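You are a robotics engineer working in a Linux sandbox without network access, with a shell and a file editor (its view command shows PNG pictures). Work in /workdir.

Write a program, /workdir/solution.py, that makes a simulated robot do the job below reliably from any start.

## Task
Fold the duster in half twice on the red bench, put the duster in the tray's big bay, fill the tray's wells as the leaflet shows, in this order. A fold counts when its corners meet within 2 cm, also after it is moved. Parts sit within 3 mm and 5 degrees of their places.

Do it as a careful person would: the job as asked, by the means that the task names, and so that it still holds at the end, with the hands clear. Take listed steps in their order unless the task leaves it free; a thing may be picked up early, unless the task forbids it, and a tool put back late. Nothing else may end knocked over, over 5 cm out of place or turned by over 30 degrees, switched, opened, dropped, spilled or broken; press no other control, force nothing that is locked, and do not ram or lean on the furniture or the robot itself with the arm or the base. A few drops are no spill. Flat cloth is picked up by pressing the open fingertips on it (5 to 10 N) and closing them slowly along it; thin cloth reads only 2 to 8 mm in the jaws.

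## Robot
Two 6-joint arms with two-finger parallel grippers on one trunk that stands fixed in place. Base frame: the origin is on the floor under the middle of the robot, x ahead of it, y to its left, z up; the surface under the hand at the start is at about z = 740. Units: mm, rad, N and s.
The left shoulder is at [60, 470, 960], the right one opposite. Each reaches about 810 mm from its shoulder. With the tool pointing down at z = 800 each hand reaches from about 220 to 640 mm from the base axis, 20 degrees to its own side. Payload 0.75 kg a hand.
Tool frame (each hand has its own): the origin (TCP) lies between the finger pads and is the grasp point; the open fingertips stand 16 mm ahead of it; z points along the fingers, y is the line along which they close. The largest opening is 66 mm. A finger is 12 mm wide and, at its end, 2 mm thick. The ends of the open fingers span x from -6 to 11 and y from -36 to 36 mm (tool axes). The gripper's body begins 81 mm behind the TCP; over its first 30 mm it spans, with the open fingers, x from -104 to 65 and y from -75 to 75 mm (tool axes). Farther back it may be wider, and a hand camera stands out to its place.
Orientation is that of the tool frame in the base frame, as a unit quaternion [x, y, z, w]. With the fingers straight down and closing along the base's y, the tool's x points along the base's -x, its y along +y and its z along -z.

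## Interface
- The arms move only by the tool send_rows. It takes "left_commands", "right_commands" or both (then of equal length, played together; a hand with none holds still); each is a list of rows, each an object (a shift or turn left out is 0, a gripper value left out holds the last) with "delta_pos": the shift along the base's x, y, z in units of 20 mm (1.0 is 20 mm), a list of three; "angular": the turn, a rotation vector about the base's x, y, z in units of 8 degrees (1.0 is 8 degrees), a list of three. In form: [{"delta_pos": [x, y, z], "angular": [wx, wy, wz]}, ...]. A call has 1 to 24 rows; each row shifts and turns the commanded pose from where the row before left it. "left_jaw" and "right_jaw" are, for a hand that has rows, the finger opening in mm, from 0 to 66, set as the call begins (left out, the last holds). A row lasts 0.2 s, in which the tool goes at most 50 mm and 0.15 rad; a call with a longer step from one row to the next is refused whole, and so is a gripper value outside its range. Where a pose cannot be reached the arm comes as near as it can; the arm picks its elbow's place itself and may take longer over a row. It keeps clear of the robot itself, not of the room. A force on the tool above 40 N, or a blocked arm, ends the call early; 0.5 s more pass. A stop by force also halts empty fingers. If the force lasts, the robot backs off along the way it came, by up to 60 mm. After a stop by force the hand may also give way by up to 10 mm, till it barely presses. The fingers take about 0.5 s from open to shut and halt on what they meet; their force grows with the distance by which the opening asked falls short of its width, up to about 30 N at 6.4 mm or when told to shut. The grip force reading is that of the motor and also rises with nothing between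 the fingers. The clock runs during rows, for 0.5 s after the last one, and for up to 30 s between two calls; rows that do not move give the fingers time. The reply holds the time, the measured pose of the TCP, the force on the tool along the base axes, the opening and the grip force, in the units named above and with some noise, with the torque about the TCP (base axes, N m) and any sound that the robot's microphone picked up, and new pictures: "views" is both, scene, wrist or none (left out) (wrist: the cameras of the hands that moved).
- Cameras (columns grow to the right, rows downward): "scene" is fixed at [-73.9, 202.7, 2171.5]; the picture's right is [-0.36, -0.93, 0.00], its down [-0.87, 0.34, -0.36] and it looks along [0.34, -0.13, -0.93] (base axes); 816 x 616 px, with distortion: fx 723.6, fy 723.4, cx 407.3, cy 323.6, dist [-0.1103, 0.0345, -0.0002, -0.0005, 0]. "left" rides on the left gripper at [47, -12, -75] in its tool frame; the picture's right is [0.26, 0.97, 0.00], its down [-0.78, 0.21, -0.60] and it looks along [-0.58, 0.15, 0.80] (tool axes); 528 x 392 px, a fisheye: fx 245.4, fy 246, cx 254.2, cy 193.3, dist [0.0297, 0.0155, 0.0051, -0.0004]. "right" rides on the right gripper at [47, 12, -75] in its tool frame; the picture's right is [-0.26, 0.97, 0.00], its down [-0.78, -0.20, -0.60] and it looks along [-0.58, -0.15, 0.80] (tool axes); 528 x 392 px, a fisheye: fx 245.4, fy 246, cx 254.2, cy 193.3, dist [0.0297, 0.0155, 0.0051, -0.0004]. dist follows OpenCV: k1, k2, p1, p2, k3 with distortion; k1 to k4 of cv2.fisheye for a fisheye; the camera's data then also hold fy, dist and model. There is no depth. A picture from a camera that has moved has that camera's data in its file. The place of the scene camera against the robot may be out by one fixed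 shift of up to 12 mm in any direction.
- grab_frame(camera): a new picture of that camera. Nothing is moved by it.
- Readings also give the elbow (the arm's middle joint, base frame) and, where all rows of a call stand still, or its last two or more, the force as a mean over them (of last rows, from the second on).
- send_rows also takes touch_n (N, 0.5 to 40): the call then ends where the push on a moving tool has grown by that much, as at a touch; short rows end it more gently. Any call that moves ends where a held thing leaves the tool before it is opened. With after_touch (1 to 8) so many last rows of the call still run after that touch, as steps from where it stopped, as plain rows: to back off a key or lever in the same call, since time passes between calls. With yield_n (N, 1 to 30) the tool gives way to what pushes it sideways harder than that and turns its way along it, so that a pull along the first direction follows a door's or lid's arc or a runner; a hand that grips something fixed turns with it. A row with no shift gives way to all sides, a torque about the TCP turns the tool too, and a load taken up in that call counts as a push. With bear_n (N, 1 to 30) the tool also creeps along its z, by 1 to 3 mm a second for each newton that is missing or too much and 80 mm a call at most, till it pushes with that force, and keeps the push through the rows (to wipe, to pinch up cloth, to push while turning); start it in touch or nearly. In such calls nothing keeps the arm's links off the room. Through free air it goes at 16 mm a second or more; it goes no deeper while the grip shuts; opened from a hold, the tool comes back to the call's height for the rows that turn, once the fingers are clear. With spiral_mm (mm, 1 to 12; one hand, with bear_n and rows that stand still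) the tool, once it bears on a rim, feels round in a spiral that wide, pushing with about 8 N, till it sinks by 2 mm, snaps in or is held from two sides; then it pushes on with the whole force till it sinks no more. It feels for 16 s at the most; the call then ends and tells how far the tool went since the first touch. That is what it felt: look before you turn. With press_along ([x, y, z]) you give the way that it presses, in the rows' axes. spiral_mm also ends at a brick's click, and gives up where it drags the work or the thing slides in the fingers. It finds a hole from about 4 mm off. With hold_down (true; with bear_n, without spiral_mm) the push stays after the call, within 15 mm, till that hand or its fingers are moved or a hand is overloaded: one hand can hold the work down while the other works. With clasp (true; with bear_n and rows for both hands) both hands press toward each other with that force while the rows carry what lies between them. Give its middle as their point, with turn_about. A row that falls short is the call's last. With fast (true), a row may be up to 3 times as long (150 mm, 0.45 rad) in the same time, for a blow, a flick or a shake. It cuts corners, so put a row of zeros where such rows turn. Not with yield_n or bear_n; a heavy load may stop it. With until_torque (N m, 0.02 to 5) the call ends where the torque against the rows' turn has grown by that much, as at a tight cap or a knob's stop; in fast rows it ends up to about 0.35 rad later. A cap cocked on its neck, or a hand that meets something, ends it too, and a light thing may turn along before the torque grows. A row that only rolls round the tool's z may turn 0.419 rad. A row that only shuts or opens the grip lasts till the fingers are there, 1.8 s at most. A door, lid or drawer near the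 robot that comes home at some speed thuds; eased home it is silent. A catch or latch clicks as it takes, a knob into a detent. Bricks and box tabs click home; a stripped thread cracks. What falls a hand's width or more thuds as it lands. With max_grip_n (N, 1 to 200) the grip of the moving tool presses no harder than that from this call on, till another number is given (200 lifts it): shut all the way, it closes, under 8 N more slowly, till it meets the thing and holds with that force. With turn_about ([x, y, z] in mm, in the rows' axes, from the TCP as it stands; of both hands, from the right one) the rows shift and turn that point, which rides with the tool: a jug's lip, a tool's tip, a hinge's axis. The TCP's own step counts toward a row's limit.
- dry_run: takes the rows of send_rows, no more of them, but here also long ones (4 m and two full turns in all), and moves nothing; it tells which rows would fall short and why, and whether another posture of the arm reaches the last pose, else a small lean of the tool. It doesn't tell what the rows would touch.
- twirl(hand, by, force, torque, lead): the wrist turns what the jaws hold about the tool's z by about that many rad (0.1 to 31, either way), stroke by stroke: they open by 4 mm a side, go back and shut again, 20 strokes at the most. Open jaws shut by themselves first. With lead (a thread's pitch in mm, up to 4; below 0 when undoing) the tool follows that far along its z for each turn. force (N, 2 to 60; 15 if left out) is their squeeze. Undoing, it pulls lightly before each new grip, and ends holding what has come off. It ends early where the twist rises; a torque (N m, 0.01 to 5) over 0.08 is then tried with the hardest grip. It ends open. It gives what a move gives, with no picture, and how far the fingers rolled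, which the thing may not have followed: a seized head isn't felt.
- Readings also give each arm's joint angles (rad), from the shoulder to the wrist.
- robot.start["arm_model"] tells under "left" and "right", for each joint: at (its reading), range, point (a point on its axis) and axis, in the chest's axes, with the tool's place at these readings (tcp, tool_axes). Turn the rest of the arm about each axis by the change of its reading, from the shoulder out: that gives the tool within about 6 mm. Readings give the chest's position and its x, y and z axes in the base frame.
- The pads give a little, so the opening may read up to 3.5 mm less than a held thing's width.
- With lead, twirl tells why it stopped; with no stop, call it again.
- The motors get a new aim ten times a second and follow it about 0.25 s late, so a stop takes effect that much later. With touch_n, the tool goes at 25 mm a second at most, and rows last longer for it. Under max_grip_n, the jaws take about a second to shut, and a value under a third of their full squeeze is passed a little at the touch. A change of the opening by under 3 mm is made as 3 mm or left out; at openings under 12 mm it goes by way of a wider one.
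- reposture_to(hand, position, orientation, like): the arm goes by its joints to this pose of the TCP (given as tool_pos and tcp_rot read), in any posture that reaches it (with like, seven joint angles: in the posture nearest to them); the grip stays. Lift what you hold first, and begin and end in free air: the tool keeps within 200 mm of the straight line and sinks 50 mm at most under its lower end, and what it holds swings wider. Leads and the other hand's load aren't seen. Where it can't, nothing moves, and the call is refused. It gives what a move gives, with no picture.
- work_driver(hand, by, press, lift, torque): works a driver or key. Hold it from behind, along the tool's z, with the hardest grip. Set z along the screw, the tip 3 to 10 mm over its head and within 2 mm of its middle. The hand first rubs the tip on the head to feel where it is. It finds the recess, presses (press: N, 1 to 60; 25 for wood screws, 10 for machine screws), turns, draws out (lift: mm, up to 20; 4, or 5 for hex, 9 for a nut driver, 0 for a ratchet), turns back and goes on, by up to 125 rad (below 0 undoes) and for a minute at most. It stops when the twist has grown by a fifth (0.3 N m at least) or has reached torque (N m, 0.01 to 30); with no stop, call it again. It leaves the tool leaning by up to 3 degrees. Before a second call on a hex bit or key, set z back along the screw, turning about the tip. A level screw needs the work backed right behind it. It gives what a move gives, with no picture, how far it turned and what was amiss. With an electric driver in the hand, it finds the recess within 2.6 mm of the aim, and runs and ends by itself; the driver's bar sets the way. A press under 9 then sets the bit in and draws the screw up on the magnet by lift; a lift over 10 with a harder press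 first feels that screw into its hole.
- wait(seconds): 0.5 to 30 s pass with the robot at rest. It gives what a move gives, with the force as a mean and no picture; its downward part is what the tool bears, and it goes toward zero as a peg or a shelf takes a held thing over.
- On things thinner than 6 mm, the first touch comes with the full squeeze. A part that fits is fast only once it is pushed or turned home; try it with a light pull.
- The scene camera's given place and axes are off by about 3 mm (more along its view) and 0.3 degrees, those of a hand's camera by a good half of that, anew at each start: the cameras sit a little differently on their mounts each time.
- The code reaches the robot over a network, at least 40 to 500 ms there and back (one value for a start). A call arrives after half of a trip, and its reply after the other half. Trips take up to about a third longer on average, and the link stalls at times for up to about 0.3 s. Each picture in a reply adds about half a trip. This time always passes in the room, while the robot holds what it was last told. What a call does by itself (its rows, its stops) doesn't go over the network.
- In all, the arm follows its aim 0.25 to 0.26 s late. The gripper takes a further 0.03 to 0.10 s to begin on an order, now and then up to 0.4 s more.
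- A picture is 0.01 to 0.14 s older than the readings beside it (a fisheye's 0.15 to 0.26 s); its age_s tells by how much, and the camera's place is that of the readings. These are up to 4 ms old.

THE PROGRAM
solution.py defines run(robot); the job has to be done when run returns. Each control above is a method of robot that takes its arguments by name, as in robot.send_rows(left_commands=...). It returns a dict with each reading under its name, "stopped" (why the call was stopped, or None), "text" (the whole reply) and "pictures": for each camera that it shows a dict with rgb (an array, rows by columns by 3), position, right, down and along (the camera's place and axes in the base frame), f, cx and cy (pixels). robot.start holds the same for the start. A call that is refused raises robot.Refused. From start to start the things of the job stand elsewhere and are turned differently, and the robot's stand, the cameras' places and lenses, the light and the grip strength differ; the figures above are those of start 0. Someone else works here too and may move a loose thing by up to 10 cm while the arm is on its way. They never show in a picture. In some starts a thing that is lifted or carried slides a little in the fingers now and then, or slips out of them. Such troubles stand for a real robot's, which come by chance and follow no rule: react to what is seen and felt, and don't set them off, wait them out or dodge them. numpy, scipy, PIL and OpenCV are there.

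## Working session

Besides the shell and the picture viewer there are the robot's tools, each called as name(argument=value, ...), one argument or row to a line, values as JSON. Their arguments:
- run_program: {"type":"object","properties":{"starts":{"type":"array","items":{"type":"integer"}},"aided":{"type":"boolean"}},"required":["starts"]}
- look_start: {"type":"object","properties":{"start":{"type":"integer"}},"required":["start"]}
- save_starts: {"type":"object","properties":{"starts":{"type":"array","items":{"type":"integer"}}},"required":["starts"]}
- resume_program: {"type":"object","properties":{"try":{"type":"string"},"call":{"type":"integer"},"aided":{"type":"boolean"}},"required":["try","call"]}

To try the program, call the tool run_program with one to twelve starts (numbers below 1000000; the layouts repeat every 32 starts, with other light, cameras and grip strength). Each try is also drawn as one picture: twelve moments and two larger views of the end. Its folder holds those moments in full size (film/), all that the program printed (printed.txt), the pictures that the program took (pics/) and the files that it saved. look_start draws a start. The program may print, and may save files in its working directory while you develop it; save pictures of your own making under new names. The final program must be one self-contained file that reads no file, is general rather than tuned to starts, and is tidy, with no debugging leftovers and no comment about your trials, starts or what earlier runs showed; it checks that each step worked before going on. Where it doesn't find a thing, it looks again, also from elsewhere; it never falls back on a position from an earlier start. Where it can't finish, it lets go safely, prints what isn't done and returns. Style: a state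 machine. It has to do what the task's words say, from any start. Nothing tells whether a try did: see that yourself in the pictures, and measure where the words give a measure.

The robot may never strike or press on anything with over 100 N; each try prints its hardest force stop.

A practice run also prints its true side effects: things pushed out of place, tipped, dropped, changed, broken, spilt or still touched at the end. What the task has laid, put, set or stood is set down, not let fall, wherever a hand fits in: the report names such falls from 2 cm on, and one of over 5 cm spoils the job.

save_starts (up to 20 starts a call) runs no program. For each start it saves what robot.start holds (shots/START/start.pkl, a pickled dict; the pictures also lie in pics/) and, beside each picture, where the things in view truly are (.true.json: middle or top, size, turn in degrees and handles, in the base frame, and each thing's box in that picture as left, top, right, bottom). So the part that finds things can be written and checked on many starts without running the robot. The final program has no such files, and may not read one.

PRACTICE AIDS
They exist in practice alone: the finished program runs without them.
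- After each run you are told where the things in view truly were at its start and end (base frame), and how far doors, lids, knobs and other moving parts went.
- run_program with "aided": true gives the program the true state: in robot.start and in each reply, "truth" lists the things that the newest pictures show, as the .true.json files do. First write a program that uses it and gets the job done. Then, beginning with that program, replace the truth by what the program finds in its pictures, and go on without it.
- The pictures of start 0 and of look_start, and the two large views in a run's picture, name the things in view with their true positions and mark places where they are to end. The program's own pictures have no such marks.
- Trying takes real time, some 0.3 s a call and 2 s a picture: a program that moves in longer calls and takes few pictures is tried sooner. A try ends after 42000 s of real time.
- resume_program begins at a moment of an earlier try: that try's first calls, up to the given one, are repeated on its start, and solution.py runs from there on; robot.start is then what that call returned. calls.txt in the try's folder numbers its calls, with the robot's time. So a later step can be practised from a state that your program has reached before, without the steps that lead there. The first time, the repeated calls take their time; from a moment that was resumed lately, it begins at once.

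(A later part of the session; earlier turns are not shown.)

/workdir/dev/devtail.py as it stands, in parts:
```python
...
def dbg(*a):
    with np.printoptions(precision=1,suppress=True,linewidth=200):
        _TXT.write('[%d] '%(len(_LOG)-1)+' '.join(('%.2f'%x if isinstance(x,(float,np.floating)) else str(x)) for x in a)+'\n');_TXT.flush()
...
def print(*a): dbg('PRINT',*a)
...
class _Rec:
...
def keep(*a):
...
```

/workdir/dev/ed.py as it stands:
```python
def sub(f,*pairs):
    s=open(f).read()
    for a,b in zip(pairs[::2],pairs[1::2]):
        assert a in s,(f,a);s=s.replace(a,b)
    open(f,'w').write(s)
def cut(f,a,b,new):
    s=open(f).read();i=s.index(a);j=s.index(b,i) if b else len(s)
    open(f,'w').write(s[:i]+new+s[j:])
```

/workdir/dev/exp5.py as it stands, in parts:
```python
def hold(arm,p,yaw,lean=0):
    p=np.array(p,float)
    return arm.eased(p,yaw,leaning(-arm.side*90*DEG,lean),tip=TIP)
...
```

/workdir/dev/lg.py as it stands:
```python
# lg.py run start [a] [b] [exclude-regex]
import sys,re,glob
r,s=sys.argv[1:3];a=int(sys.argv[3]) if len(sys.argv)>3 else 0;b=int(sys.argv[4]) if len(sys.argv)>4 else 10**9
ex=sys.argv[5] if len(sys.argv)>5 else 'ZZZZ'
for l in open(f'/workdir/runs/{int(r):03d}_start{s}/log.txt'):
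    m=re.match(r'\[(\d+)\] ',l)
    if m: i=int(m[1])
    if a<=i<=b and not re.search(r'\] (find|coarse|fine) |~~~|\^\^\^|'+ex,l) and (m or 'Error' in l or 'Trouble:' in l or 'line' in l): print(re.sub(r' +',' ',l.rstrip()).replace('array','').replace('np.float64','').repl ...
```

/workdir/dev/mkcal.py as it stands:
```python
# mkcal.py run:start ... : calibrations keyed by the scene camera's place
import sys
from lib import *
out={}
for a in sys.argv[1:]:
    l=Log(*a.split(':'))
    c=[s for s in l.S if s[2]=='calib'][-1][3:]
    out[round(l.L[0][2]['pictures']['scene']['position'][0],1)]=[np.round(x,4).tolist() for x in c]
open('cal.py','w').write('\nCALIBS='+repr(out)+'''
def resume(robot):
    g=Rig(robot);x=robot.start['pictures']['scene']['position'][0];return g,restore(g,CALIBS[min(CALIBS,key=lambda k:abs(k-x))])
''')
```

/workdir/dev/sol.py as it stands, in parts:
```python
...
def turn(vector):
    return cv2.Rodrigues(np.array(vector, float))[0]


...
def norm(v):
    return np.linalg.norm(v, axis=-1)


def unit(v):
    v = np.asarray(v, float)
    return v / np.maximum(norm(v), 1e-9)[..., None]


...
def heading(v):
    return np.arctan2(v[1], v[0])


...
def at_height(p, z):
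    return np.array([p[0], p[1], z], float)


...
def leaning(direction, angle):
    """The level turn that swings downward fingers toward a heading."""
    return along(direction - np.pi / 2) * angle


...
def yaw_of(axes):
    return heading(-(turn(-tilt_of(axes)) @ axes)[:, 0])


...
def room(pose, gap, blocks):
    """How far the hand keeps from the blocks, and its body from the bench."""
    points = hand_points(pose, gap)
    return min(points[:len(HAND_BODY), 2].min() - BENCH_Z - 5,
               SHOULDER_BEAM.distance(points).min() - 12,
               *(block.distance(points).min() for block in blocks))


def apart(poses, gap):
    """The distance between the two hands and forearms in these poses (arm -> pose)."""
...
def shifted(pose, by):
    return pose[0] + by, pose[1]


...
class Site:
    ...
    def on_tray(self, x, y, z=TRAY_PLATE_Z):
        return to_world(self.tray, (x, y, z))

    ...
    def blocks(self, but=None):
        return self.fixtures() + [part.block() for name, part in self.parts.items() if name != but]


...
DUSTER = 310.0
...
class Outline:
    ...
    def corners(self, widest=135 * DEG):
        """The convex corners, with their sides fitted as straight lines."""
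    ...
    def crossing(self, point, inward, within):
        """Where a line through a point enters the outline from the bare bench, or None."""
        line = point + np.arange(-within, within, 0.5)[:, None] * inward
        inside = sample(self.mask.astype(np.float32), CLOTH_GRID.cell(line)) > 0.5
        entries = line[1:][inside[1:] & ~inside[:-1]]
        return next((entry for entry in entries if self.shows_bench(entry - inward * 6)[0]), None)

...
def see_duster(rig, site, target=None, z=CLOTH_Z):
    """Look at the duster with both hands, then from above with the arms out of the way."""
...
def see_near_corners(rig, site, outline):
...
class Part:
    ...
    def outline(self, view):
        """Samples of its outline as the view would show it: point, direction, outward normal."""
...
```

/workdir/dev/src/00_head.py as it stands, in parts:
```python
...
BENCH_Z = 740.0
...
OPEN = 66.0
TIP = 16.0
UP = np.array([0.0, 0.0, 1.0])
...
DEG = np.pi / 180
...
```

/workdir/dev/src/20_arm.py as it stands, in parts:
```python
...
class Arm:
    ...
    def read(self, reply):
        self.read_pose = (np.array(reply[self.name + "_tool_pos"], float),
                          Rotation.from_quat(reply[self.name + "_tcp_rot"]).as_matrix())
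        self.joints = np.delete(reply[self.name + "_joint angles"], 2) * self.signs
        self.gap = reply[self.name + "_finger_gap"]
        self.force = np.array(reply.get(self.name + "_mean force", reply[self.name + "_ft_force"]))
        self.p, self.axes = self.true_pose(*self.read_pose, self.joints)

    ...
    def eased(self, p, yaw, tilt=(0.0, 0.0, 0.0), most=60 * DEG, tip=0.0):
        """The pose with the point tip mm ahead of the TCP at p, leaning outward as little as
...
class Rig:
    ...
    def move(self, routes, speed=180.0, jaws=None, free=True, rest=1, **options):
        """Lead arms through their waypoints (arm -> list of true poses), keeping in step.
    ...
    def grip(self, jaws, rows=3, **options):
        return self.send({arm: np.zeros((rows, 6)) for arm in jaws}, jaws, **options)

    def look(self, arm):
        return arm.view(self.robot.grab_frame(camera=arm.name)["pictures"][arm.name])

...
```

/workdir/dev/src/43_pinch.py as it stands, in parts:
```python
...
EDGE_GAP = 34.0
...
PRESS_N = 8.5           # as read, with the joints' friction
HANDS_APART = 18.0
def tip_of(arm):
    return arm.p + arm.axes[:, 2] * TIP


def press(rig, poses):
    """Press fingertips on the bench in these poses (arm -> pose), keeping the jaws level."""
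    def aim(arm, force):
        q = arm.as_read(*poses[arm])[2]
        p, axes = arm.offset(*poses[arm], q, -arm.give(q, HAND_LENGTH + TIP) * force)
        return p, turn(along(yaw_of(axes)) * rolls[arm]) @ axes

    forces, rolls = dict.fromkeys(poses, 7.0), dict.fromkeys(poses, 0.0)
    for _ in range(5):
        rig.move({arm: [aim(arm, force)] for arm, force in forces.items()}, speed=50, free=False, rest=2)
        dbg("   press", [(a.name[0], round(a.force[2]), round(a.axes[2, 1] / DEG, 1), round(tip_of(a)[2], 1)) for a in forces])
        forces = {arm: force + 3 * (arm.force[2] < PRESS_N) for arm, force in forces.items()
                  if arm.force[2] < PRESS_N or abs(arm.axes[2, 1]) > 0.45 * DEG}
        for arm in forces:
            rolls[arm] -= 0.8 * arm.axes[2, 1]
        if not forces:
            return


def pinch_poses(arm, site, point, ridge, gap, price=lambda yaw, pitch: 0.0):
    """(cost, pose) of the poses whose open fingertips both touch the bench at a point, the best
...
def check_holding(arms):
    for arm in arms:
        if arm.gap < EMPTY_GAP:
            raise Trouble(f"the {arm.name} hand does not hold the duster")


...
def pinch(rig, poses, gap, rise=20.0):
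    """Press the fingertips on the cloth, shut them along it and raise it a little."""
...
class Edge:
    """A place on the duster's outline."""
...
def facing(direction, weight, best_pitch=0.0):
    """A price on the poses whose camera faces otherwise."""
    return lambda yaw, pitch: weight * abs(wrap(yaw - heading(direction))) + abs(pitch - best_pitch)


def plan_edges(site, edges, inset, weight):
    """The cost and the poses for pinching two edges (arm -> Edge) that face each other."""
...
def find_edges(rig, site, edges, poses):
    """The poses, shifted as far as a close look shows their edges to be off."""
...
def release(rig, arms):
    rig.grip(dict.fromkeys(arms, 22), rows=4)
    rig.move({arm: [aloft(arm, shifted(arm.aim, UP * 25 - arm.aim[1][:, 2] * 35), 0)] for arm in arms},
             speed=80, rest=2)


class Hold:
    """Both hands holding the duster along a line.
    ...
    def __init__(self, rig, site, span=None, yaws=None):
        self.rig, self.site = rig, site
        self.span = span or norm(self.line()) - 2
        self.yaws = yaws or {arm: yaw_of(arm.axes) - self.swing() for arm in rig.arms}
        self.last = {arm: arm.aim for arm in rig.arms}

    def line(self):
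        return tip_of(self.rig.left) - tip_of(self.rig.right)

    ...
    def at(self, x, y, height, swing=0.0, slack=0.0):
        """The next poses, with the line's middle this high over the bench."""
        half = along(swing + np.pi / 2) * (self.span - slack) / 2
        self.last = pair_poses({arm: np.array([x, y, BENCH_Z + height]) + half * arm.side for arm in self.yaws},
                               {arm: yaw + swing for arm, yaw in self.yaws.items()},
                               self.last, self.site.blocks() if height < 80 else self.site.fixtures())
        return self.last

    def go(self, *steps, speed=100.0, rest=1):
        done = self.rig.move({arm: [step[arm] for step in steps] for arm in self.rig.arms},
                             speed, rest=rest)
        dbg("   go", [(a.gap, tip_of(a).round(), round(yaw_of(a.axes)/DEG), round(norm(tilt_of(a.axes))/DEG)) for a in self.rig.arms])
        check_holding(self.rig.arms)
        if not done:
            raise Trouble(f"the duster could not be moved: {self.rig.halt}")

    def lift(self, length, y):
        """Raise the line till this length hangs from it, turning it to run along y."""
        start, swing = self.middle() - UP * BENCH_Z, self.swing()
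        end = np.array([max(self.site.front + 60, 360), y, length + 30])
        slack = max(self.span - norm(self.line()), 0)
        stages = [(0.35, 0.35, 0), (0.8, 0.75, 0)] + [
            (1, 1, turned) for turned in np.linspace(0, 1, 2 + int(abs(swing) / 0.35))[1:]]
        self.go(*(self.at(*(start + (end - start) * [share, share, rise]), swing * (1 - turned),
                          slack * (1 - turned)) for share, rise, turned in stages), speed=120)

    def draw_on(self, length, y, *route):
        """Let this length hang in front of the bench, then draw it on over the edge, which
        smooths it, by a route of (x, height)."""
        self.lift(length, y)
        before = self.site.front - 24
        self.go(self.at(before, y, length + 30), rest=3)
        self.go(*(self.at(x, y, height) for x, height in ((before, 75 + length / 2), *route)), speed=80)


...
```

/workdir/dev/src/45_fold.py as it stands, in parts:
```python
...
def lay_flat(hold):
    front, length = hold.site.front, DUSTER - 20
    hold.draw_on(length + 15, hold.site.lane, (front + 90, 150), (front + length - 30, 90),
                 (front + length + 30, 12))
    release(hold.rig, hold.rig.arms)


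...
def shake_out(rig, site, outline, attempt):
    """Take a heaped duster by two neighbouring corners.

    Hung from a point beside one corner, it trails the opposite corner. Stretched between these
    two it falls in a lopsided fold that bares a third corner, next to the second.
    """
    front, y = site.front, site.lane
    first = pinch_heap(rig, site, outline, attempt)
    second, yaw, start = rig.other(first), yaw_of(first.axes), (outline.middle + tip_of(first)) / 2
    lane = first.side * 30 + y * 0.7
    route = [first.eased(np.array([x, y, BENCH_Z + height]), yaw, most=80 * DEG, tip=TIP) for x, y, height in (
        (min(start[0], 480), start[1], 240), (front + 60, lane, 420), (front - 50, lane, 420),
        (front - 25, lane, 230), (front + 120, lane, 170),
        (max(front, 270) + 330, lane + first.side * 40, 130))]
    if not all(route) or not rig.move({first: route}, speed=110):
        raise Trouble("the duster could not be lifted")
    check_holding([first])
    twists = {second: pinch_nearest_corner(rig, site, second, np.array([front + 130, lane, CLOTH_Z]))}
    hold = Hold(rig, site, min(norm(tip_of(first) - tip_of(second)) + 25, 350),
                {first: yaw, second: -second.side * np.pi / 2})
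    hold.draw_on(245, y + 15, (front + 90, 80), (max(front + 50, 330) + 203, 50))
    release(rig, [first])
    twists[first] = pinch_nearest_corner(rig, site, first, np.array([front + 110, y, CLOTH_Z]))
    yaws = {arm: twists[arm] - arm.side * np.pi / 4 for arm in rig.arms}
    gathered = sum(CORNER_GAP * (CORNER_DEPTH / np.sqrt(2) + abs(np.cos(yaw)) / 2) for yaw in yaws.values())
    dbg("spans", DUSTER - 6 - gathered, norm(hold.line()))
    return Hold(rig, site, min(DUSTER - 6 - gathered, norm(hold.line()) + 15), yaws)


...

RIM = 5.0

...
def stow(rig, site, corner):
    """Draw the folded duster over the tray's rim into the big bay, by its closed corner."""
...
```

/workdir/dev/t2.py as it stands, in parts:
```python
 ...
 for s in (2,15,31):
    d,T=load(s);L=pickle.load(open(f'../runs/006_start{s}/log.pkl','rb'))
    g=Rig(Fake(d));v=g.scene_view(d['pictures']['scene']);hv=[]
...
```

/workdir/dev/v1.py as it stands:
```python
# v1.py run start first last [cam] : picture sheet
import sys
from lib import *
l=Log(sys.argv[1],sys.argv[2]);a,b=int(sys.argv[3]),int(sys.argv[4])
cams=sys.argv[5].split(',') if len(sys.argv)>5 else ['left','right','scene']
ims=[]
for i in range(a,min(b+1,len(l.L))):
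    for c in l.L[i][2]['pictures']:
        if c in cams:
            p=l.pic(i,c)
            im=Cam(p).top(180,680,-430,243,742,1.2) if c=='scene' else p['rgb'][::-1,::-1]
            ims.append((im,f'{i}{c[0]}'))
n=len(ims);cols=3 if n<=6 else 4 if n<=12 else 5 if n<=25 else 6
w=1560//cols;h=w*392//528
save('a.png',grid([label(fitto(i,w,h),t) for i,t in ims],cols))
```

View /workdir/tmp/a.png

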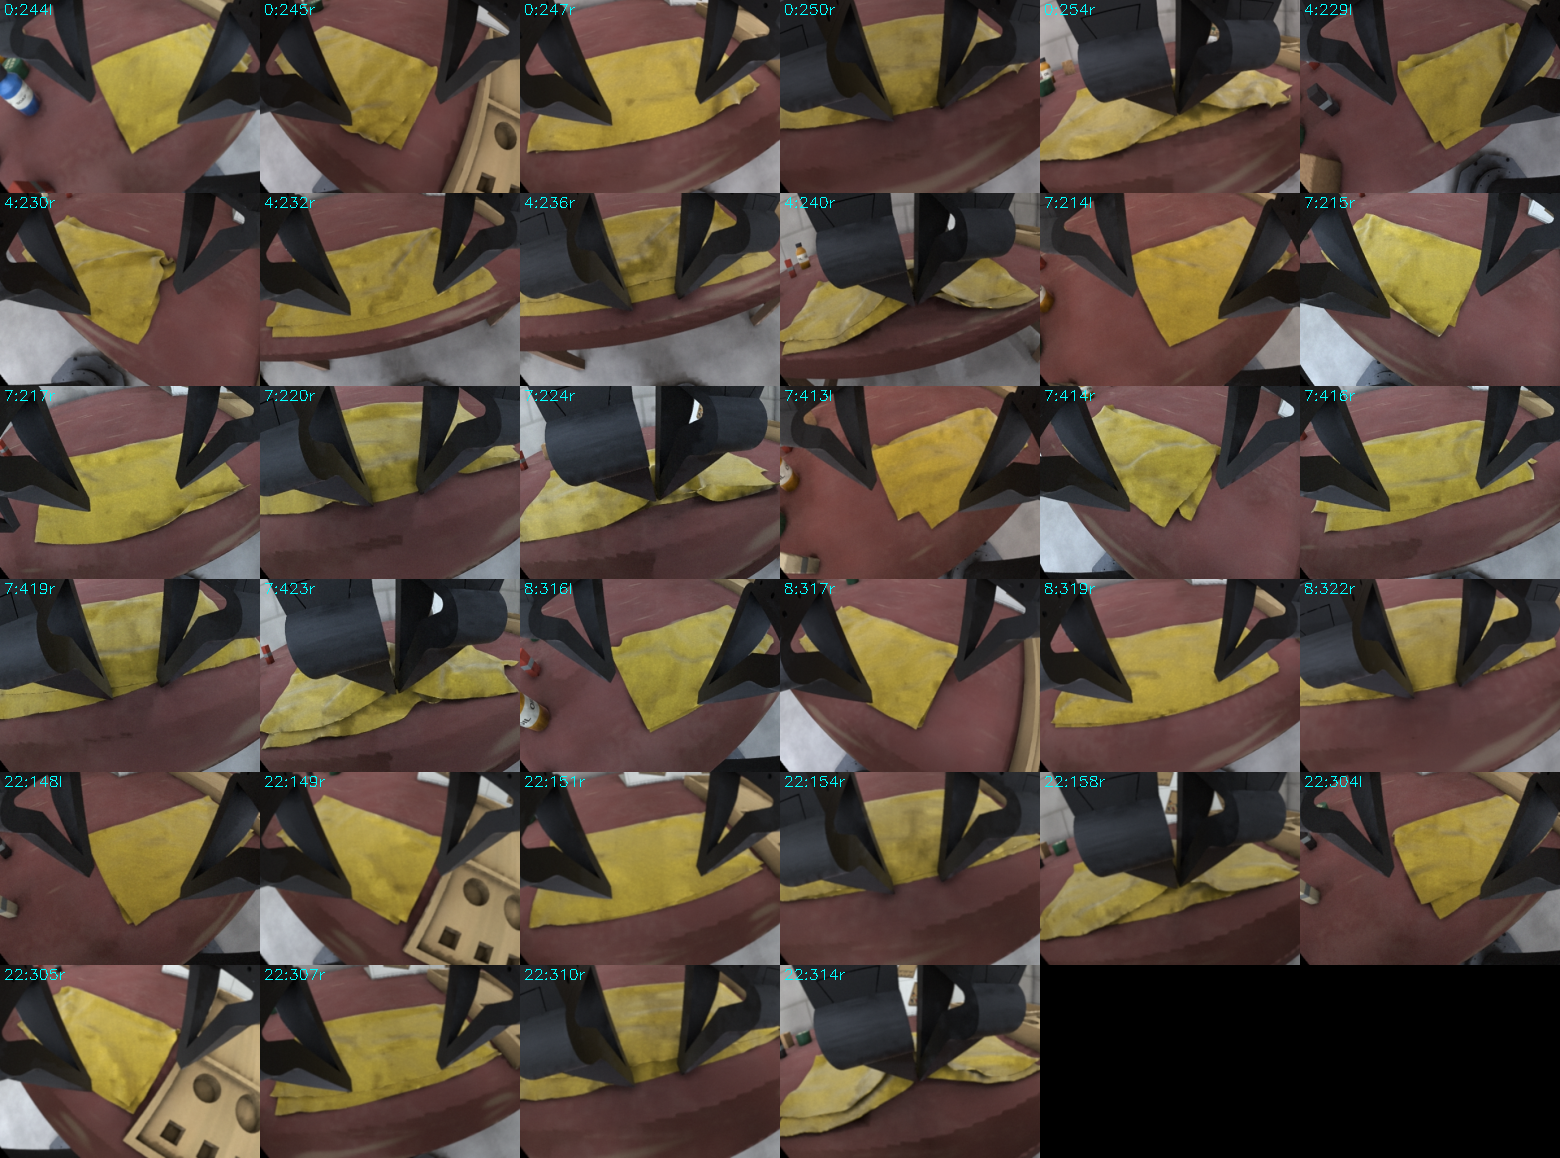

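```bash
cd /workdir/dev && grep -H "TRUTH released" ../runs/0[12]*/log.txt | sed 's/..\/runs\///; s/.log.txt//; s/  */ /g; s/, /,/g' | cut -c1-170; for f in exp3.py exp15.py exp17.py exp19.py exp21.py; do echo "## $f"; cat $f | cut -c1-230; done
```

```text
014_start1:[192] TRUTH released [[325,-125,741],[345,187,741],[338,177,746],[330,-123,742]] 0.47 [ 5. 13.] 
014_start24:[258] TRUTH released [[353,-146,750],[356,-154,742],[321,147,741],[333,148,743]] 0.46 [12. 12.] 
018_start1:[221] TRUTH released [[306,202,743],[337,-112,741],[319,-94,752],[314,193,760]] 0.49 [21. 28.] 
018_start10:[152] TRUTH released [[282,197,743],[285,200,746],[308,-95,749],[332,-114,741]] 0.47 [ 5. 32.] 
018_start21:[244] TRUTH released [[313,213,741],[333,-97,750],[328,-86,754],[318,202,751]] 0.47 [16. 13.] 
018_start24:[208] TRUTH released [[331,-122,746],[343,30,770],[329,205,741],[325,192,741]] 0.43 [14.] 
018_start26:[185] TRUTH released [[284,184,741],[289,179,742],[329,-110,745],[331,-113,741]] 0.49 [7. 5.] 
## exp3.py
def run(robot):
    g=Rig(robot);L,R=g.arms
    site,_=survey(g)
    def tr(tag=''):
        d=robot.truth['duster'];dbg(tag,np.array(d['own_corners']).astype(int).tolist(),d['lies_open'],d['top_z']);return np.array(d['own_corners']),np.array(d['centre'])
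    def see():
        c=at_height(tr()[1],740)
        take_views(g,{a:a.gazing(c+[-70,a.side*190,290],c) for a in g.arms});g.overview();return tr('see')
    C,c=see()
    g.move({L:[L.rest]})
    d=unit(at_height(c-C[2],0));p=at_height(C[2]+d*22,741)
    yaw=R.bearing(p)+wrap(heading(d)-R.bearing(p),np.pi)
    P=R.eased(p,yaw,tip=TIP);ax=P[1]
    g.move({R:[(P[0]+UP*60,ax)]},jaws={R:50});g.settle({R:(P[0]+UP*60,ax)});g.look(R)
    g.move({R:[(P[0]-UP*6,ax)]},speed=60,free=False);dbg(R.p-P[0],R.force)
    g.grip({R:0},rows=6,max_grip_n=40);dbg('gap',R.gap);g.look(R)
    H=np.array([375,-130,1110.])
    g.move({R:[(P[0]+UP*60,ax),(H,attitude(-1))]},speed=120)
    g.move({L:[L.gazing([330,130,930],H-UP*200,below=15*DEG)]})
    for k in range(6):
        g.move({R:[(H,attitude(-1+k*.7))]},rest=5);g.look(L);tr('hang')
    g.move({L:[L.rest]})
    g.move({R:[R.eased(np.array([520,-10,1090.]),2.,most=1.5)]},speed=100)
    g.move({R:[R.eased(np.array([520,0,1040.]),2.,most=1.5),R.eased(np.array([330,-100,900.]),2.),R.eased(np.array([265,-140,800.]),2.)]},speed=80)
    g.overview();tr('laid')
    g.move({R:[R.eased(np.array([265,-140,765.]),2.)]});g.grip({R:66});g.move({R:[(R.p+UP*100,R.axes)]})
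    see()
## exp15.py

def grab(g,site,o):
    L,R=g.arms
    S=o.sides(150,30);S.sort(key=lambda s:s[1].point[1])
    (_,D,E),(_,B,A)=S[0],S[-1]
    u=unit(A.point+B.point-D.point-E.point);v=np.cross(u,UP);h0=heading(v)
    P=pinch_beside(g,site,L,D,52)
    tip=at_height(tip_of(L)+[12,0,0],755)
    asides=(L.eased(tip,h0+35*DEG,leaning(-60*DEG,lean*DEG),tip=TIP) for lean in (42,38,34,30,25))
    g.move({L:[next(p for p in asides if p and room(p,0,site.blocks())>3)]})
    pose=next(p for _,p in corner_poses(R,site,E,50,0) if apart({R:p,L:L.aim},50)>15 and apart({R:shifted(p,UP*50),L:L.aim},66)>5)
    P.update(pinch(g,site,{R:pose},{R:E},50))
    return A,B,D,E,u,v,h0,P
def fold2(g,site,o):
    L,R=g.arms
    A,B,D,E,u,v,h0,P=grab(g,site,o);dbg('CALL',_Rec.n)
    s={a:at_height(tip_of(a),740) for a in g.arms};y0={a:yaw_of(a.axes) for a in g.arms}
    y1={L:h0-45*DEG+P[L].twist,R:h0+45*DEG+wrap(P[R].twist,np.pi)}
    def go(tips,f,speed=80):
        p=pair_poses(tips,{a:y0[a]+(y1[a]-y0[a])*f for a in g.arms},{a:a.aim for a in g.arms},site.fixtures(),[L])
        g.move({a:[p[a]] for a in p},speed,rest=2);V={a:g.look(a) for a in g.arms};keep('truth',f'{L.gap} {R.gap} {tip_of(L).round()} {[(round(yaw_of(a.axes)/DEG),round(heading(a.axes[:,2])/DEG),round(norm(tilt_of(a.axes))/DEG)) f
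    drag=A.point[1]-20-70
    go({a:s[a]-u*(drag-60)*.6+UP*50 for a in s},0)
    go({a:s[a]-u*(drag-70)+UP*120 for a in s},.2)
    V=go({a:s[a]+u*(150-drag)+UP*120 for a in s},.4)
    ends={L:A.point-u*(drag+20),R:B.point-u*(drag+20)}
    def see(V,within):
        for a,k in((L,A),(R,B)):
            c=Outline([V[a]],site).corner_near(ends[a],k.inward,within);dbg('   end',a.name,c and c.point)
            if c: ends[a]=c.point
    def over(back,h):
        return {a:at_height(ends[a]-rot_z(y1[a])@P[a].offset*.9-u*back,740+h) for a in g.arms}
    see(V,60);V=go(over(70,95),.7);see(V,40);V=go(over(20,50),1);see(V,25);go(over(0,22),1,50);go(over(0,11),1,40)
    g.grip({L:20,R:20},rows=4);g.look(L);keep('truth','open');g.move({a:[aloft(a,shifted(a.aim,UP*25-a.aim[1][:,2]*35),0)] for a in g.arms},speed=80,rest=2);g.look(L);g.look(R)
def stow2(g,site,o):
    R=g.right
    C=max(o.corners(),key=lambda k:k.point[0]-k.point[1])
    pose=corner_poses(R,site,C,50,0)[0][1]
    P=pinch(g,site,{R:pose},{R:C},50)[R]
    way=along(site.tray[2]-np.pi/4);yaw=heading(-way)+P.twist
    end=site.on_tray(*BIG_BAY[:2],TRAY_FLOOR_Z)+way*100
    for back,h in((280,55),(200,62),(120,62),(50,45),(0,14)):
        g.move({R:[R.eased(end-way*back+UP*h,yaw,tip=TIP)]},speed=60);g.overview();keep('truth',R.gap)
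    g.grip({R:24},rows=4);g.move({R:[aloft(R,shifted(R.aim,UP*60),0)]},speed=80)
def run(robot):
    g,site=resume(robot)
    fold2(g,site,see_duster(g,site))
    o=see_duster(g,site);dbg('CALL',_Rec.n)
    stow2(g,site,o)
    see_duster(g,site,site.on_tray(63,0),755)
## exp17.py

def desc(g): return [(a.gap,tip_of(a).round().tolist(),round(yaw_of(a.axes)/DEG),round(heading(a.axes[:,2])/DEG),round(norm(tilt_of(a.axes))/DEG)) for a in g.arms]
def tipped(tip,yaw,psi,th):
    ax=attitude(yaw,leaning(psi,th));return tip-ax[:,2]*TIP,ax
def fold2(g,site,o):
    L,R=g.arms
    S=o.sides(150,30);S.sort(key=lambda s:s[1].point[1])
    (_,D,E),(_,B,A)=S[0],S[-1]
    u=unit(A.point+B.point-D.point-E.point);v=np.cross(u,UP);h0=heading(v)
    GAP=48;y0=heading(-D.inward)
    pose=next(p for p in (pitched(at_height(D.point+D.inward*GAP*.45,741),y0,t*DEG,TIP) for t in range(-28,30,4)) if L.reaches(*p) and room(p,GAP,site.blocks())>5)
    P=pinch(g,site,{L:pose},{L:D},GAP)
    def lpose(tip,psi,th): return tipped(tip,y0+2*(psi+90)*DEG,h0+psi*DEG,th*DEG)
    g.move({L:[lpose(at_height(tip_of(L)+[5,-25,0],765),-70,52)]},speed=60)
    E.point=E.point+[-5,-38,0]
    pose=next(p for _,p in pinch_poses(R,site,E.point-v*13+u*8,h0,36) if apart({R:p,L:L.aim},40)>12 and apart({R:shifted(p,UP*50),L:L.aim},66)>3)
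    P.update(pinch(g,site,{R:pose},{R:E},36));dbg('CALL',_Rec.n,desc(g))
    s={a:at_height(tip_of(a),740) for a in g.arms};ry=h0+np.pi*round((R.spell(*R.aim)[3]-h0)/np.pi)
    def go(tips,psi,th,speed=80):
        lp=lpose(tips[L],psi,th)
        C=[(t+abs(dy)*.6,tipped(tips[R],ry+dy*DEG,d*DEG,t*DEG)) for t in range(0,60,5) for d in range(0,150,15) for dy in(-20,0,20)]
        rp=next(p for _,p in sorted(C,key=lambda c:c[0]) if R.stretch(*p)<592 and R.reaches(*p) and room(p,20,site.fixtures())>3 and apart({L:lp,R:p},20)>15)
        g.move({L:[lp],R:[rp]},speed,rest=2);[g.look(a) for a in g.arms];keep('truth',str(desc(g)))
    g.overview();C=tr(g.robot);a2=C[np.argsort(C[:,2])[:2]].mean(0)
    drag=a2[1]-70;s[R]=s[L]+v*100
    go({a:s[a]-u*(drag-60)*.6+UP*55 for a in s},-75,52)
    go({a:s[a]-u*(drag-60)+UP*120 for a in s},-85,60)
    go({a:s[a]+u*(150-drag)+UP*120 for a in s},-85,65)
    g.overview();C=tr(g.robot);a2=C[np.argsort(C[:,2])[:2]].mean(0)
    def over(back,h):
        return {L:at_height(a2+v*30-u*(32+back),740+h),R:at_height(a2+v*132-u*(14+back),740+h-6)}
    go(over(45,90),-70,65);go(over(12,50),-58,64);go(over(0,28),-52,60,40)
    g.grip({L:24,R:22},rows=4);g.look(L);g.look(R);keep('truth','open')
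    g.move({L:[shifted(L.aim,UP*10-L.aim[1][:,2]*45)],R:[aloft(R,shifted(R.aim,UP*25-R.aim[1][:,2]*35),0)]},speed=60,rest=2);g.look(L);g.look(R)
def stow2(g,site,o):
    R=g.right
    C=max(o.corners(),key=lambda k:k.point[0]-k.point[1])
    pose=corner_poses(R,site,C,50,0)[0][1]
    P=pinch(g,site,{R:pose},{R:C},50)[R]
    way=along(site.tray[2]-np.pi/4);yaw=heading(-way)+P.twist
    end=site.on_tray(*BIG_BAY[:2],TRAY_FLOOR_Z)+way*100
    for back,h in((280,55),(200,62),(120,62),(50,45),(0,14)):
        g.move({R:[R.eased(end-way*back+UP*h,yaw,tip=TIP)]},speed=60);g.overview();keep('truth',R.gap)
    g.grip({R:24},rows=4);g.move({R:[aloft(R,shifted(R.aim,UP*60),0)]},speed=80)
def run(robot):
    g,site=resume(robot)
    fold2(g,site,see_duster(g,site))
    o=see_duster(g,site);dbg('CALL',_Rec.n)
    stow2(g,site,o)
    see_duster(g,site,site.on_tray(63,0),755)
## exp19.py

def run(robot):
    g,site=resume(robot);L,R=g.arms
    o=see_duster(g,site)
    _,a,b=min(o.sides(305,30),key=lambda s:s[1].point[0]+s[2].point[0]);K={L:a,R:b}
    def rel():
        C=np.array(robot.truth['duster']['own_corners'])
        return [((min(C,key=lambda c:norm(c-tip_of(a)))-at_height(tip_of(a),740))@np.array([v,u*a.side,UP]).T).round().tolist() for a in g.arms]
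    for gap,IN,spread in ((30,8,0),(24,15,0),(24,15,1),(20,6,0)):
        u=unit(K[L].point-K[R].point);v=np.cross(u,UP)
        P={a:next(p for p in (pitched(at_height(K[a].point+v*IN-u*a.side*13,741),heading(-u*a.side),t*DEG,TIP) for t in range(0,50,5)) if a.reaches(*p)) for a in K}
        dbg('VAR',gap,IN,spread)
        try: pinch(g,site,P,K,gap)
        except Trouble as e: dbg(e)
        dbg('held',rel());P={a:shifted(a.aim,-UP*20) for a in K}
        g.move({a:[shifted(P[a],UP*90+v*50),shifted(P[a],UP*30+v*15),shifted(P[a],UP*5+v*8)] for a in P},speed=80,rest=2);[g.look(a) for a in P];dbg('down',rel(),L.gap,R.gap)
        if spread: g.move({a:[shifted(P[a],-UP*3+v*8)] for a in P},speed=60,free=False)
        g.grip({L:gap+2,R:gap+2},rows=4);[a.resync() for a in P];g.move({a:[shifted(a.aim,UP*45)] for a in P},speed=60);g.grip({L:66,R:66})
        K={a:Outline([g.look(a)],site).corner_near(K[a].point,K[a].inward,40) or K[a] for a in K};dbg('open',rel())
## exp21.py

def run(robot):
    global PRESS_N
    g,site=resume(robot);L,R=g.arms;a=L
    def C(): return np.array(robot.truth['duster']['own_corners'])
    M=np.array([339,107,742.])
    travel(g,{a:pitched(M+[15,0,60],0,0,TIP),R:R.rest},jaws={a:66})
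    for (IN,F,gap,pit) in VARS:
        o=Outline([g.look(a)],site);c0=C();M[1]=c0[:,1].mean()
        line=M+np.arange(-40,60)[:,None]*[1,0,0];M=line[o.covers(line)][0]
        pose=pitched([M[0]+IN,M[1],741],0,pit*DEG,TIP)
        g.move({a:[shifted(pose,UP*18)]},jaws={a:gap})
        PRESS_N=F;press(g,{a:pose})
        f=a.force.round();p0=a.p;g.grip({a:0},rows=6,max_grip_n=40);g1=a.gap;p1=a.p
        g.move({a:[shifted(pose,UP*3)]},speed=40,rest=2);g.look(a);c1=C();g2=a.gap
        g.move({a:[shifted(pose,UP*50)]},speed=60);g.look(a);c2=C()
        dbg(IN,F,gap,pit,f,p1-p0,g1,g2,a.gap,'\n[99] ',(c1-c0).astype(int).tolist(),(c2-c0).astype(int).tolist(),norm(c0[[0,2]]-c0[[1,3]]),norm(c2[[0,2]]-c2[[1,3]]))
        g.move({a:[shifted(pose,UP*6)]},speed=60);g.move({a:[shifted(pose,-UP*3)]},speed=60,free=False);g.grip({a:gap+2},rows=5)
        g.move({a:[shifted(pose,UP*60)]},speed=60);g.grip({a:66})
VARS=((14,9,40,0),(6,9,40,0),(14,15,40,0),(25,9,50,0),(14,9,30,0),(14,9,40,10))
```

```bash
cd /workdir/dev && python3 lg.py 33 1 0 999 '  press |TRUTH|see|close look' | cut -c1-200; python3 lg.py 35 26 0 999 '  press ' | cut -c1-200; python3 - <<'P'
from lib import *
import re
for st in (0,4,6,7,8,9,22):
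    L=open(f'/workdir/runs/040_start{st}/log.txt').read().split('STATE')
    for prev,b in zip(L,L[1:]):
        if b.startswith(' fold_once') and 'TRUTH' in b:
            f=np.array(eval(re.findall(r'TRUTH +(\[\[.*?\]\])',prev)[-1]));s=np.array(eval(re.findall(r'TRUTH +(\[\[.*?\]\])',b)[0]))
            o=np.argsort(f[:,0]);n=sorted(o[:2],key=lambda i:-f[i,1]);r=sorted(o[2:],key=lambda i:-f[i,1])
            print(st,'near',[int(i) for i in n],f[n].tolist(),'top-low',(s[n]-s[r]).tolist(),'w',int(np.linalg.norm(s[n[0]]-s[n[1]])),int(np.linalg.norm(s[r[0]]-s[r[1]])),'low',s[r][:,:2].tolist())
P
```

```text
[5] Traceback (most recent call last):
 File "solution.py",line 2079,in run
 File "solution.py",line 2115,in run
[9] 14 9 40 0 [-4. 4. 10.] [ 1.3 -1.5 0.2] 2.10 2.10 2.10
[99] [[-4,-8,0],[-8,-14,2],[-13,15,-4],[-1,4,0]] [[-4,-8,0],[-16,-21,0],[-27,31,-4],[-1,4,0]] [4.6 7.7] [20.3 40.5]
[26] 6 9 40 0 [-4. 4. 8.] [ 0.1 1.3 -0. ] 2.90 2.70 2.70
[99] [[-26,-16,0],[-23,-21,-1],[-10,21,1],[-8,11,0]] [[-42,-31,0],[-37,-37,0],[-19,40,-2],[-20,24,0]] [21.8 45.1] [25.2 58.1]
[42] 14 15 40 0 [-1. 2. 17.] [ 0.6 -1.3 0. ] 9.90 9.90 9.70
[99] [[-3,-8,0],[-3,-6,1],[-8,20,-2],[-11,14,0]] [[-4,-7,0],[-7,-15,-1],[-11,33,-2],[-18,26,0]] [23.4 54.3] [31.8 57.6]
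[56] 25 9 50 0 [-0. -1. 13.] [ 1.1 1. -0. ] 4.20 3.40 3.40
[99] [[-12,-23,0],[-8,-21,0],[-6,25,-1],[-9,23,0]] [[-19,-40,0],[-14,-39,-1],[-4,36,-1],[-9,32,0]] [28. 55.1] [26.1 56.5]
[69] 14 9 30 0 [-2. 4. 11.] [ 0.7 -1.1 -0.2] 3.80 3.60 3.60
[99] [[-6,-10,0],[-3,-10,0],[-1,-4,1],[0,-2,0]] [[-11,-25,0],[-7,-25,0],[-2,9,-2],[-2,10,0]] [16.3 38.1] [17. 37.2]
[82] 14 9 40 10 [-4. 6. 12.] [-0. -0.5 0. ] 3.10 3.10 3.10
[99] [[-4,-19,0],[-5,-12,0],[-3,3,0],[-5,9,0]] [[-6,-22,0],[-6,-19,0],[-3,1,1],[-5,8,0]] [16.8 36.7] [14.2 29.7]
0 near [0, 1] [[290, 197, 743], [318, -102, 758]] top-low [[0, 14, 2], [-5, 31, 14]] w 300 317 low [[312, 194], [320, -123]]
4 near [0, 1] [[357, 215, 755], [359, -99, 741]] top-low [[12, 8, 8], [16, 9, 1]] w 313 314 low [[313, 193], [323, -121]]
4 near [3, 0] [[355, 176, 745], [371, -135, 744]] top-low [[12, -7, 8], [-49, -57, 3]] w 308 265 low [[312, 206], [374, -52]]
6 near [2, 1] [[288, 197, 741], [303, -108, 750]] top-low [[1, 2, 0], [-4, 13, 7]] w 304 315 low [[314, 199], [318, -116]]
7 near [1, 2] [[309, 202, 741], [299, -106, 761]] top-low [[0, 1, 1], [-24, 10, 18]] w 307 316 low [[314, 202], [323, -114]]
7 near [0, 3] [[285, 212, 744], [281, -102, 741]] top-low [[30, 30, 3], [-22, 22, -10]] w 311 305 low [[293, 182], [330, -121]]
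8 near [0, 1] [[280, 188, 746], [312, -125, 742]] top-low [[3, 1, 8], [-5, 4, -5]] w 312 315 low [[319, 203], [318, -112]]
9 near [0, 1] [[402, 207, 741], [417, -106, 753]] top-low [[-3, 1, 0], [18, 3, 13]] w 314 315 low [[362, 199], [364, -116]]
22 near [1, 0] [[301, 201, 748], [302, -114, 745]] top-low [[-7, -7, 7], [7, -8, 3]] w 315 314 low [[314, 195], [313, -119]]
22 near [1, 0] [[297, 199, 748], [300, -115, 746]] top-low [[25, 12, 6], [3, 9, 5]] w 314 311 low [[296, 182], [320, -129]]
22 near [0, 3] [[299, 194, 747], [309, -110, 741]] top-low [[11, 2, 11], [10, 18, -5]] w 299 315 low [[316, 199], [313, -116]]
```

```bash
cd /workdir/dev && cp -r src src_v2 && python3 - <<'P'
from ed import *
sub('src/43_pinch.py','''        forces = {arm: force + 3 * (arm.force[2] < PRESS_N) for arm, force in forces.items()
                  if arm.force[2] < PRESS_N or abs(arm.axes[2, 1]) > 0.45 * DEG}
        for arm in forces:
            rolls[arm] -= 0.8 * arm.axes[2, 1]
''','''        askew = {arm: arm.axes[2, 1] - poses[arm][1][2, 1] for arm in forces}
        forces = {arm: force + 3 * (arm.force[2] < PRESS_N) for arm, force in forces.items()
                  if arm.force[2] < PRESS_N or abs(askew[arm]) > 0.45 * DEG}
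        for arm in forces:
            rolls[arm] -= 0.8 * askew[arm]
''','norm(self.line()) - 2','norm(self.line()) + 3')
cut('src/45_fold.py','RIM = 5.0','def stow','''def lay_double(hold):
    """Lift the duster by its new crease, so that it hangs double, and lay it down. Each half is
    trailed over the bench in turn, which takes the curl out of its corners."""
    front, y, length = hold.site.front, hold.site.lane, DUSTER / 2 - 8
    hold.lift(length, front + 190, y)
    dbg("   hangs", hold.rig.look(hold.rig.right) and "")
    keep("truth", "hangs")
    hold.go(*(hold.at(front + ahead, y, height) for ahead, height in ((160, 130), (90, 85), (-5, 55))), speed=80)
    dbg("   trailed", hold.rig.look(hold.rig.right) and "")
    keep("truth", "trailed")
    end = max(305, front + 16) + length
    hold.draw_on(length, y, (front + 5, 110), (front + 70, 60), (end - 20, 30), (end, 7))
    dbg("   laid", hold.rig.look(hold.rig.right) and "")
    keep("truth", "laid")
    release(hold.rig, hold.rig.arms)


def fold_once(rig, site, corners):
    """Fold the spread duster, taking it by the middles of two edges."""
    inward = unit(corners[rig.right].point - corners[rig.left].point)
    edges = {arm: Edge(corner.point + corner.ways[0] * DUSTER / 2, inward * arm.side)
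             for arm, corner in corners.items()}
    pinch(rig, find_edges(rig, site, edges, plan_edges(site, edges, 16, 10)[1]), EDGE_GAP)
    check_holding(rig.arms)
    lay_double(Hold(rig, site))


def scoop(rig, site, arm, edge):
    """Take all plies at an edge: one finger pins them while the other pushes them up against it."""
    gap, bite = SCOOP
    choices = pinch_poses(arm, site, edge.point + edge.inward * (bite - gap / 2), heading(edge.inward) + np.pi / 2,
                          gap, facing(np.cross(UP, edge.inward), 3))
    p, axes = find_edges(rig, site, {arm: edge}, choices and {arm: choices[0][1]})[arm]
    pose = p + UP, turn(leaning(heading(edge.inward), SROLL * DEG)) @ axes
    rig.move({arm: [shifted(pose, UP * 18)]}, jaws={arm: gap})
    press(rig, {arm: pose})
    dbg("   scoop", arm.p - pose[0], arm.force, rig.look(arm) and "")
    for opening in np.linspace(gap, 0, 4)[1:]:
        rig.move({arm: [shifted(arm.aim, edge.inward * gap / 6)]}, jaws={arm: opening}, free=False, max_grip_n=40)
        dbg("      ", arm.gap, arm.p - pose[0], arm.force, rig.look(arm) and "")
    rig.grip({arm: 0})
    rig.move({arm: [shifted(pose, edge.inward * (gap - bite) / 2 + UP * 25)]}, speed=60)
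    dbg("   scooped", arm.gap, rig.look(arm) and "")
    keep("truth", "scooped")


def make_way(rig, site, arm, pose):
    """Lean a holding hand as far as it takes to let the other one come down to its pose."""
    tip, other = at_height(tip_of(arm), BENCH_Z + 14), rig.other(arm)
    for lean, aside in itertools.product(np.arange(0, 56, 5) * DEG, np.array([0, -30, -60]) * DEG * arm.side):
        own = arm.eased(tip, yaw_of(arm.axes) + aside / 4, leaning(heading(pose[0] - tip) + aside, lean), most=0, tip=TIP)
        if own and room(own, 0, site.blocks()) > 5 and all(
                apart({arm: own, other: shifted(pose, UP * rise - pose[1][:, 2] * back)}, OPEN) > HANDS_APART
                for rise, back in ((0, 0), (12, 38), (60, 38), (110, 38))):
            dbg("   make way", lean / DEG, aside / DEG)
            return rig.move({arm: [own]}, speed=60)
    return False


def fold_again(rig, site, outline, corners):
    """Fold the once folded duster, taking it by the middles of its open edge and its crease."""
    near = np.array([corners[arm].point for arm in rig.arms])
    inward = np.cross(unit(near[0] - near[1]), UP)
    crease = outline.crossing(near.mean(0) + inward * DUSTER / 2, -inward, 30)
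    scoop(rig, site, rig.left, Edge(near.mean(0), inward))
    edge = Edge(crease, -inward)
    poses = next(({rig.right: pose} for _, pose in edge.poses(rig.right, site, 9, facing(inward, 1))[:12]
                  if make_way(rig, site, rig.left, pose)), None)
    pinch(rig, find_edges(rig, site, {rig.right: edge}, poses), EDGE_GAP, rise=14)
    check_holding(rig.arms)
    lay_double(Hold(rig, site))


''')
sub('src/43_pinch.py','def lift(self, length, y):','def lift(self, length, x, y):','np.array([max(self.site.front + 60, 360), y, length + 30])','np.array([x, y, length + 30])','''        self.lift(length, y)
        before''','        before')
sub('src/45_fold.py','    hold.draw_on(length + 15,','    hold.lift(DUSTER, max(front + 60, 360), hold.site.lane)\n    hold.draw_on(length + 15,','    hold.draw_on(245,','    hold.lift(245, max(front + 60, 360), y + 15)\n    hold.draw_on(245,')
P
cat > exp24.py <<'P'

SCOOP=(39,28);SROLL=2
def run(robot):
    g,site=resume(robot)
    o=see_duster(g,site)
    fold_again(g,site,o,see_near_corners(g,site,o))
    o=see_duster(g,site);dbg('CALL',_Rec.n)
    stow(g,site,max(o.corners(),key=lambda k:k.point[0]-k.point[1]))
    see_duster(g,site,site.on_tray(63,0),755)
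P
python3 mkcal.py 18:26 18:21 14:1 14:24 40:8 40:6 40:9 40:22 40:0 40:7 40:4; ./build.sh common.py cal.py exp24.py; grep -h "STATE fold" ../runs/040_start{8,6,9,7,0}/log.txt
```

```text
[292] STATE fold_once None call 292 t 559
[314] STATE fold_again None call 314 t 603
[328] STATE fold_once None call 328 t 687
[350] STATE fold_again None call 350 t 733
[185] STATE fold_once None call 185 t 325
[208] STATE fold_again None call 208 t 367
[423] STATE fold_once None call 423 t 825
[190] STATE fold_once None call 190 t 382
[212] STATE fold_again None call 212 t 432
[389] STATE fold_once None call 389 t 892
[411] STATE fold_again None call 411 t 943
[148] STATE fold_once None call 148 t 291
[220] STATE fold_once None call 220 t 453
[242] STATE fold_again None call 242 t 499
```

resume_program(
  try="038_start24",
  call=226,
  aided=true,
)

```text
start 24: the program ran to its end; ended at 513 s after 26 calls; force stops 0; side effects: care cloth is still touched; picture: runs/041_start24/film.png
truly, at the start (base frame, mm): duster middle [451.0, 9.0, 758.0], its own corners [[377.0, 108.0, 741.0], [442.0, 40.0, 741.0], [514.0, -133.0, 741.0], [383.0, 34.0, 747.0]], 27% lying open; red bench top [590.0, 0.0, 740.0], turned -90.0 degrees; tray's big bay top [531.0, -305.0, 748.0], turned -90.0 degrees; oil bottle middle [587.0, 505.0, 785.0], turned 15.0 degrees; beeswax tin middle [322.0, 267.0, 758.0], turned 168.0 degrees; soap bottle middle [384.0, 448.0, 785.0], turned -89.0 degrees; black filler stick middle [712.0, 379.0, 768.0], turned 149.0 degrees; red filler stick middle [492.0, 252.0, 768.0], turned 163.0 degrees; cream filler stick middle [612.0, 178.0, 768.0], turned 69.0 degrees; cork rubber middle [630.0, 272.0, 765.0], turned 65.0 degrees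; wooden kit tray middle [468.0, -305.0, 756.0], turned -90.0 degrees
truly, at the end (base frame, mm): duster middle [382.0, 35.0, 746.0], its own corners [[304.0, -107.0, 742.0], [301.0, -105.0, 751.0], [303.0, 183.0, 743.0], [307.0, 179.0, 741.0]], 46% lying open; red bench top [590.0, 0.0, 740.0], turned -90.0 degrees; tray's big bay top [531.0, -305.0, 748.0], turned -90.0 degrees; oil bottle middle [587.0, 505.0, 785.0], turned 15.0 degrees; beeswax tin middle [322.0, 267.0, 758.0], turned 168.0 degrees; soap bottle middle [384.0, 448.0, 785.0], turned -89.0 degrees; black filler stick middle [712.0, 379.0, 768.0], turned 149.0 degrees; red filler stick middle [503.0, 292.0, 768.0], turned 158.0 degrees; cream filler stick middle [564.0, 352.0, 768.0], turned 76.0 degrees; cork rubber middle [630.0, 272.0, 765.0], turned 65.0 degrees; wooden kit tray middle [468.0, -305.0, 756.0], turned -90.0 degrees
nds can't get at the duster's edges")
<run_path>.Trouble: the hands can't get at the duster's edges
```

```bash
cd /workdir/dev; python3 lg.py 41 24 5 999 '  press |frame' && python3 v1.py 41 24 10 99
```

```text
[5] see 0.53 [165. 317.8] [(313,-114,87),(469,-108,91),(466,200,92),(310,198,76)]
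[5] TRUTH [[326,-124,745],[320,-116,752],[321,194,743],[324,193,741]] 0.49 [12. 4.]
[7] near corner left [315. 196.1 742. ] [-0.7 -4.6 0. ] 2.50
[8] near corner right [ 315.8 -112.4 742. ] [3.7 3.9 0. ] 2.45
[11] edge left [-9. -0. 0.]
[15] scoop [-1.5 1.2 -2.9] [-1.8 4.5 11. ]
[17] 25.40 [ 2.6 -1.3 -2.9] [-6.7 6.1 8.9]
[19] 12.60 [ 9.5 -2.2 -2.7] [-5.3 5.4 8.6]
[21] 1.80 [15.2 -2.4 -2.6] [-5.9 5.6 8.5]
[24] scooped 1.80
[24] TRUTH scooped [[304,-107,742],[301,-105,751],[303,183,743],[307,179,741]] 0.46 [10. 6.]
[24] Traceback (most recent call last):
 File "solution.py",line 2433,in run
 File "solution.py",line 2466,in run
 File "solution.py",line 1584,in fold_again
 File "solution.py",line 1318,in find_edges
<run_path>.Trouble: the hands can't get at the duster's edges
```

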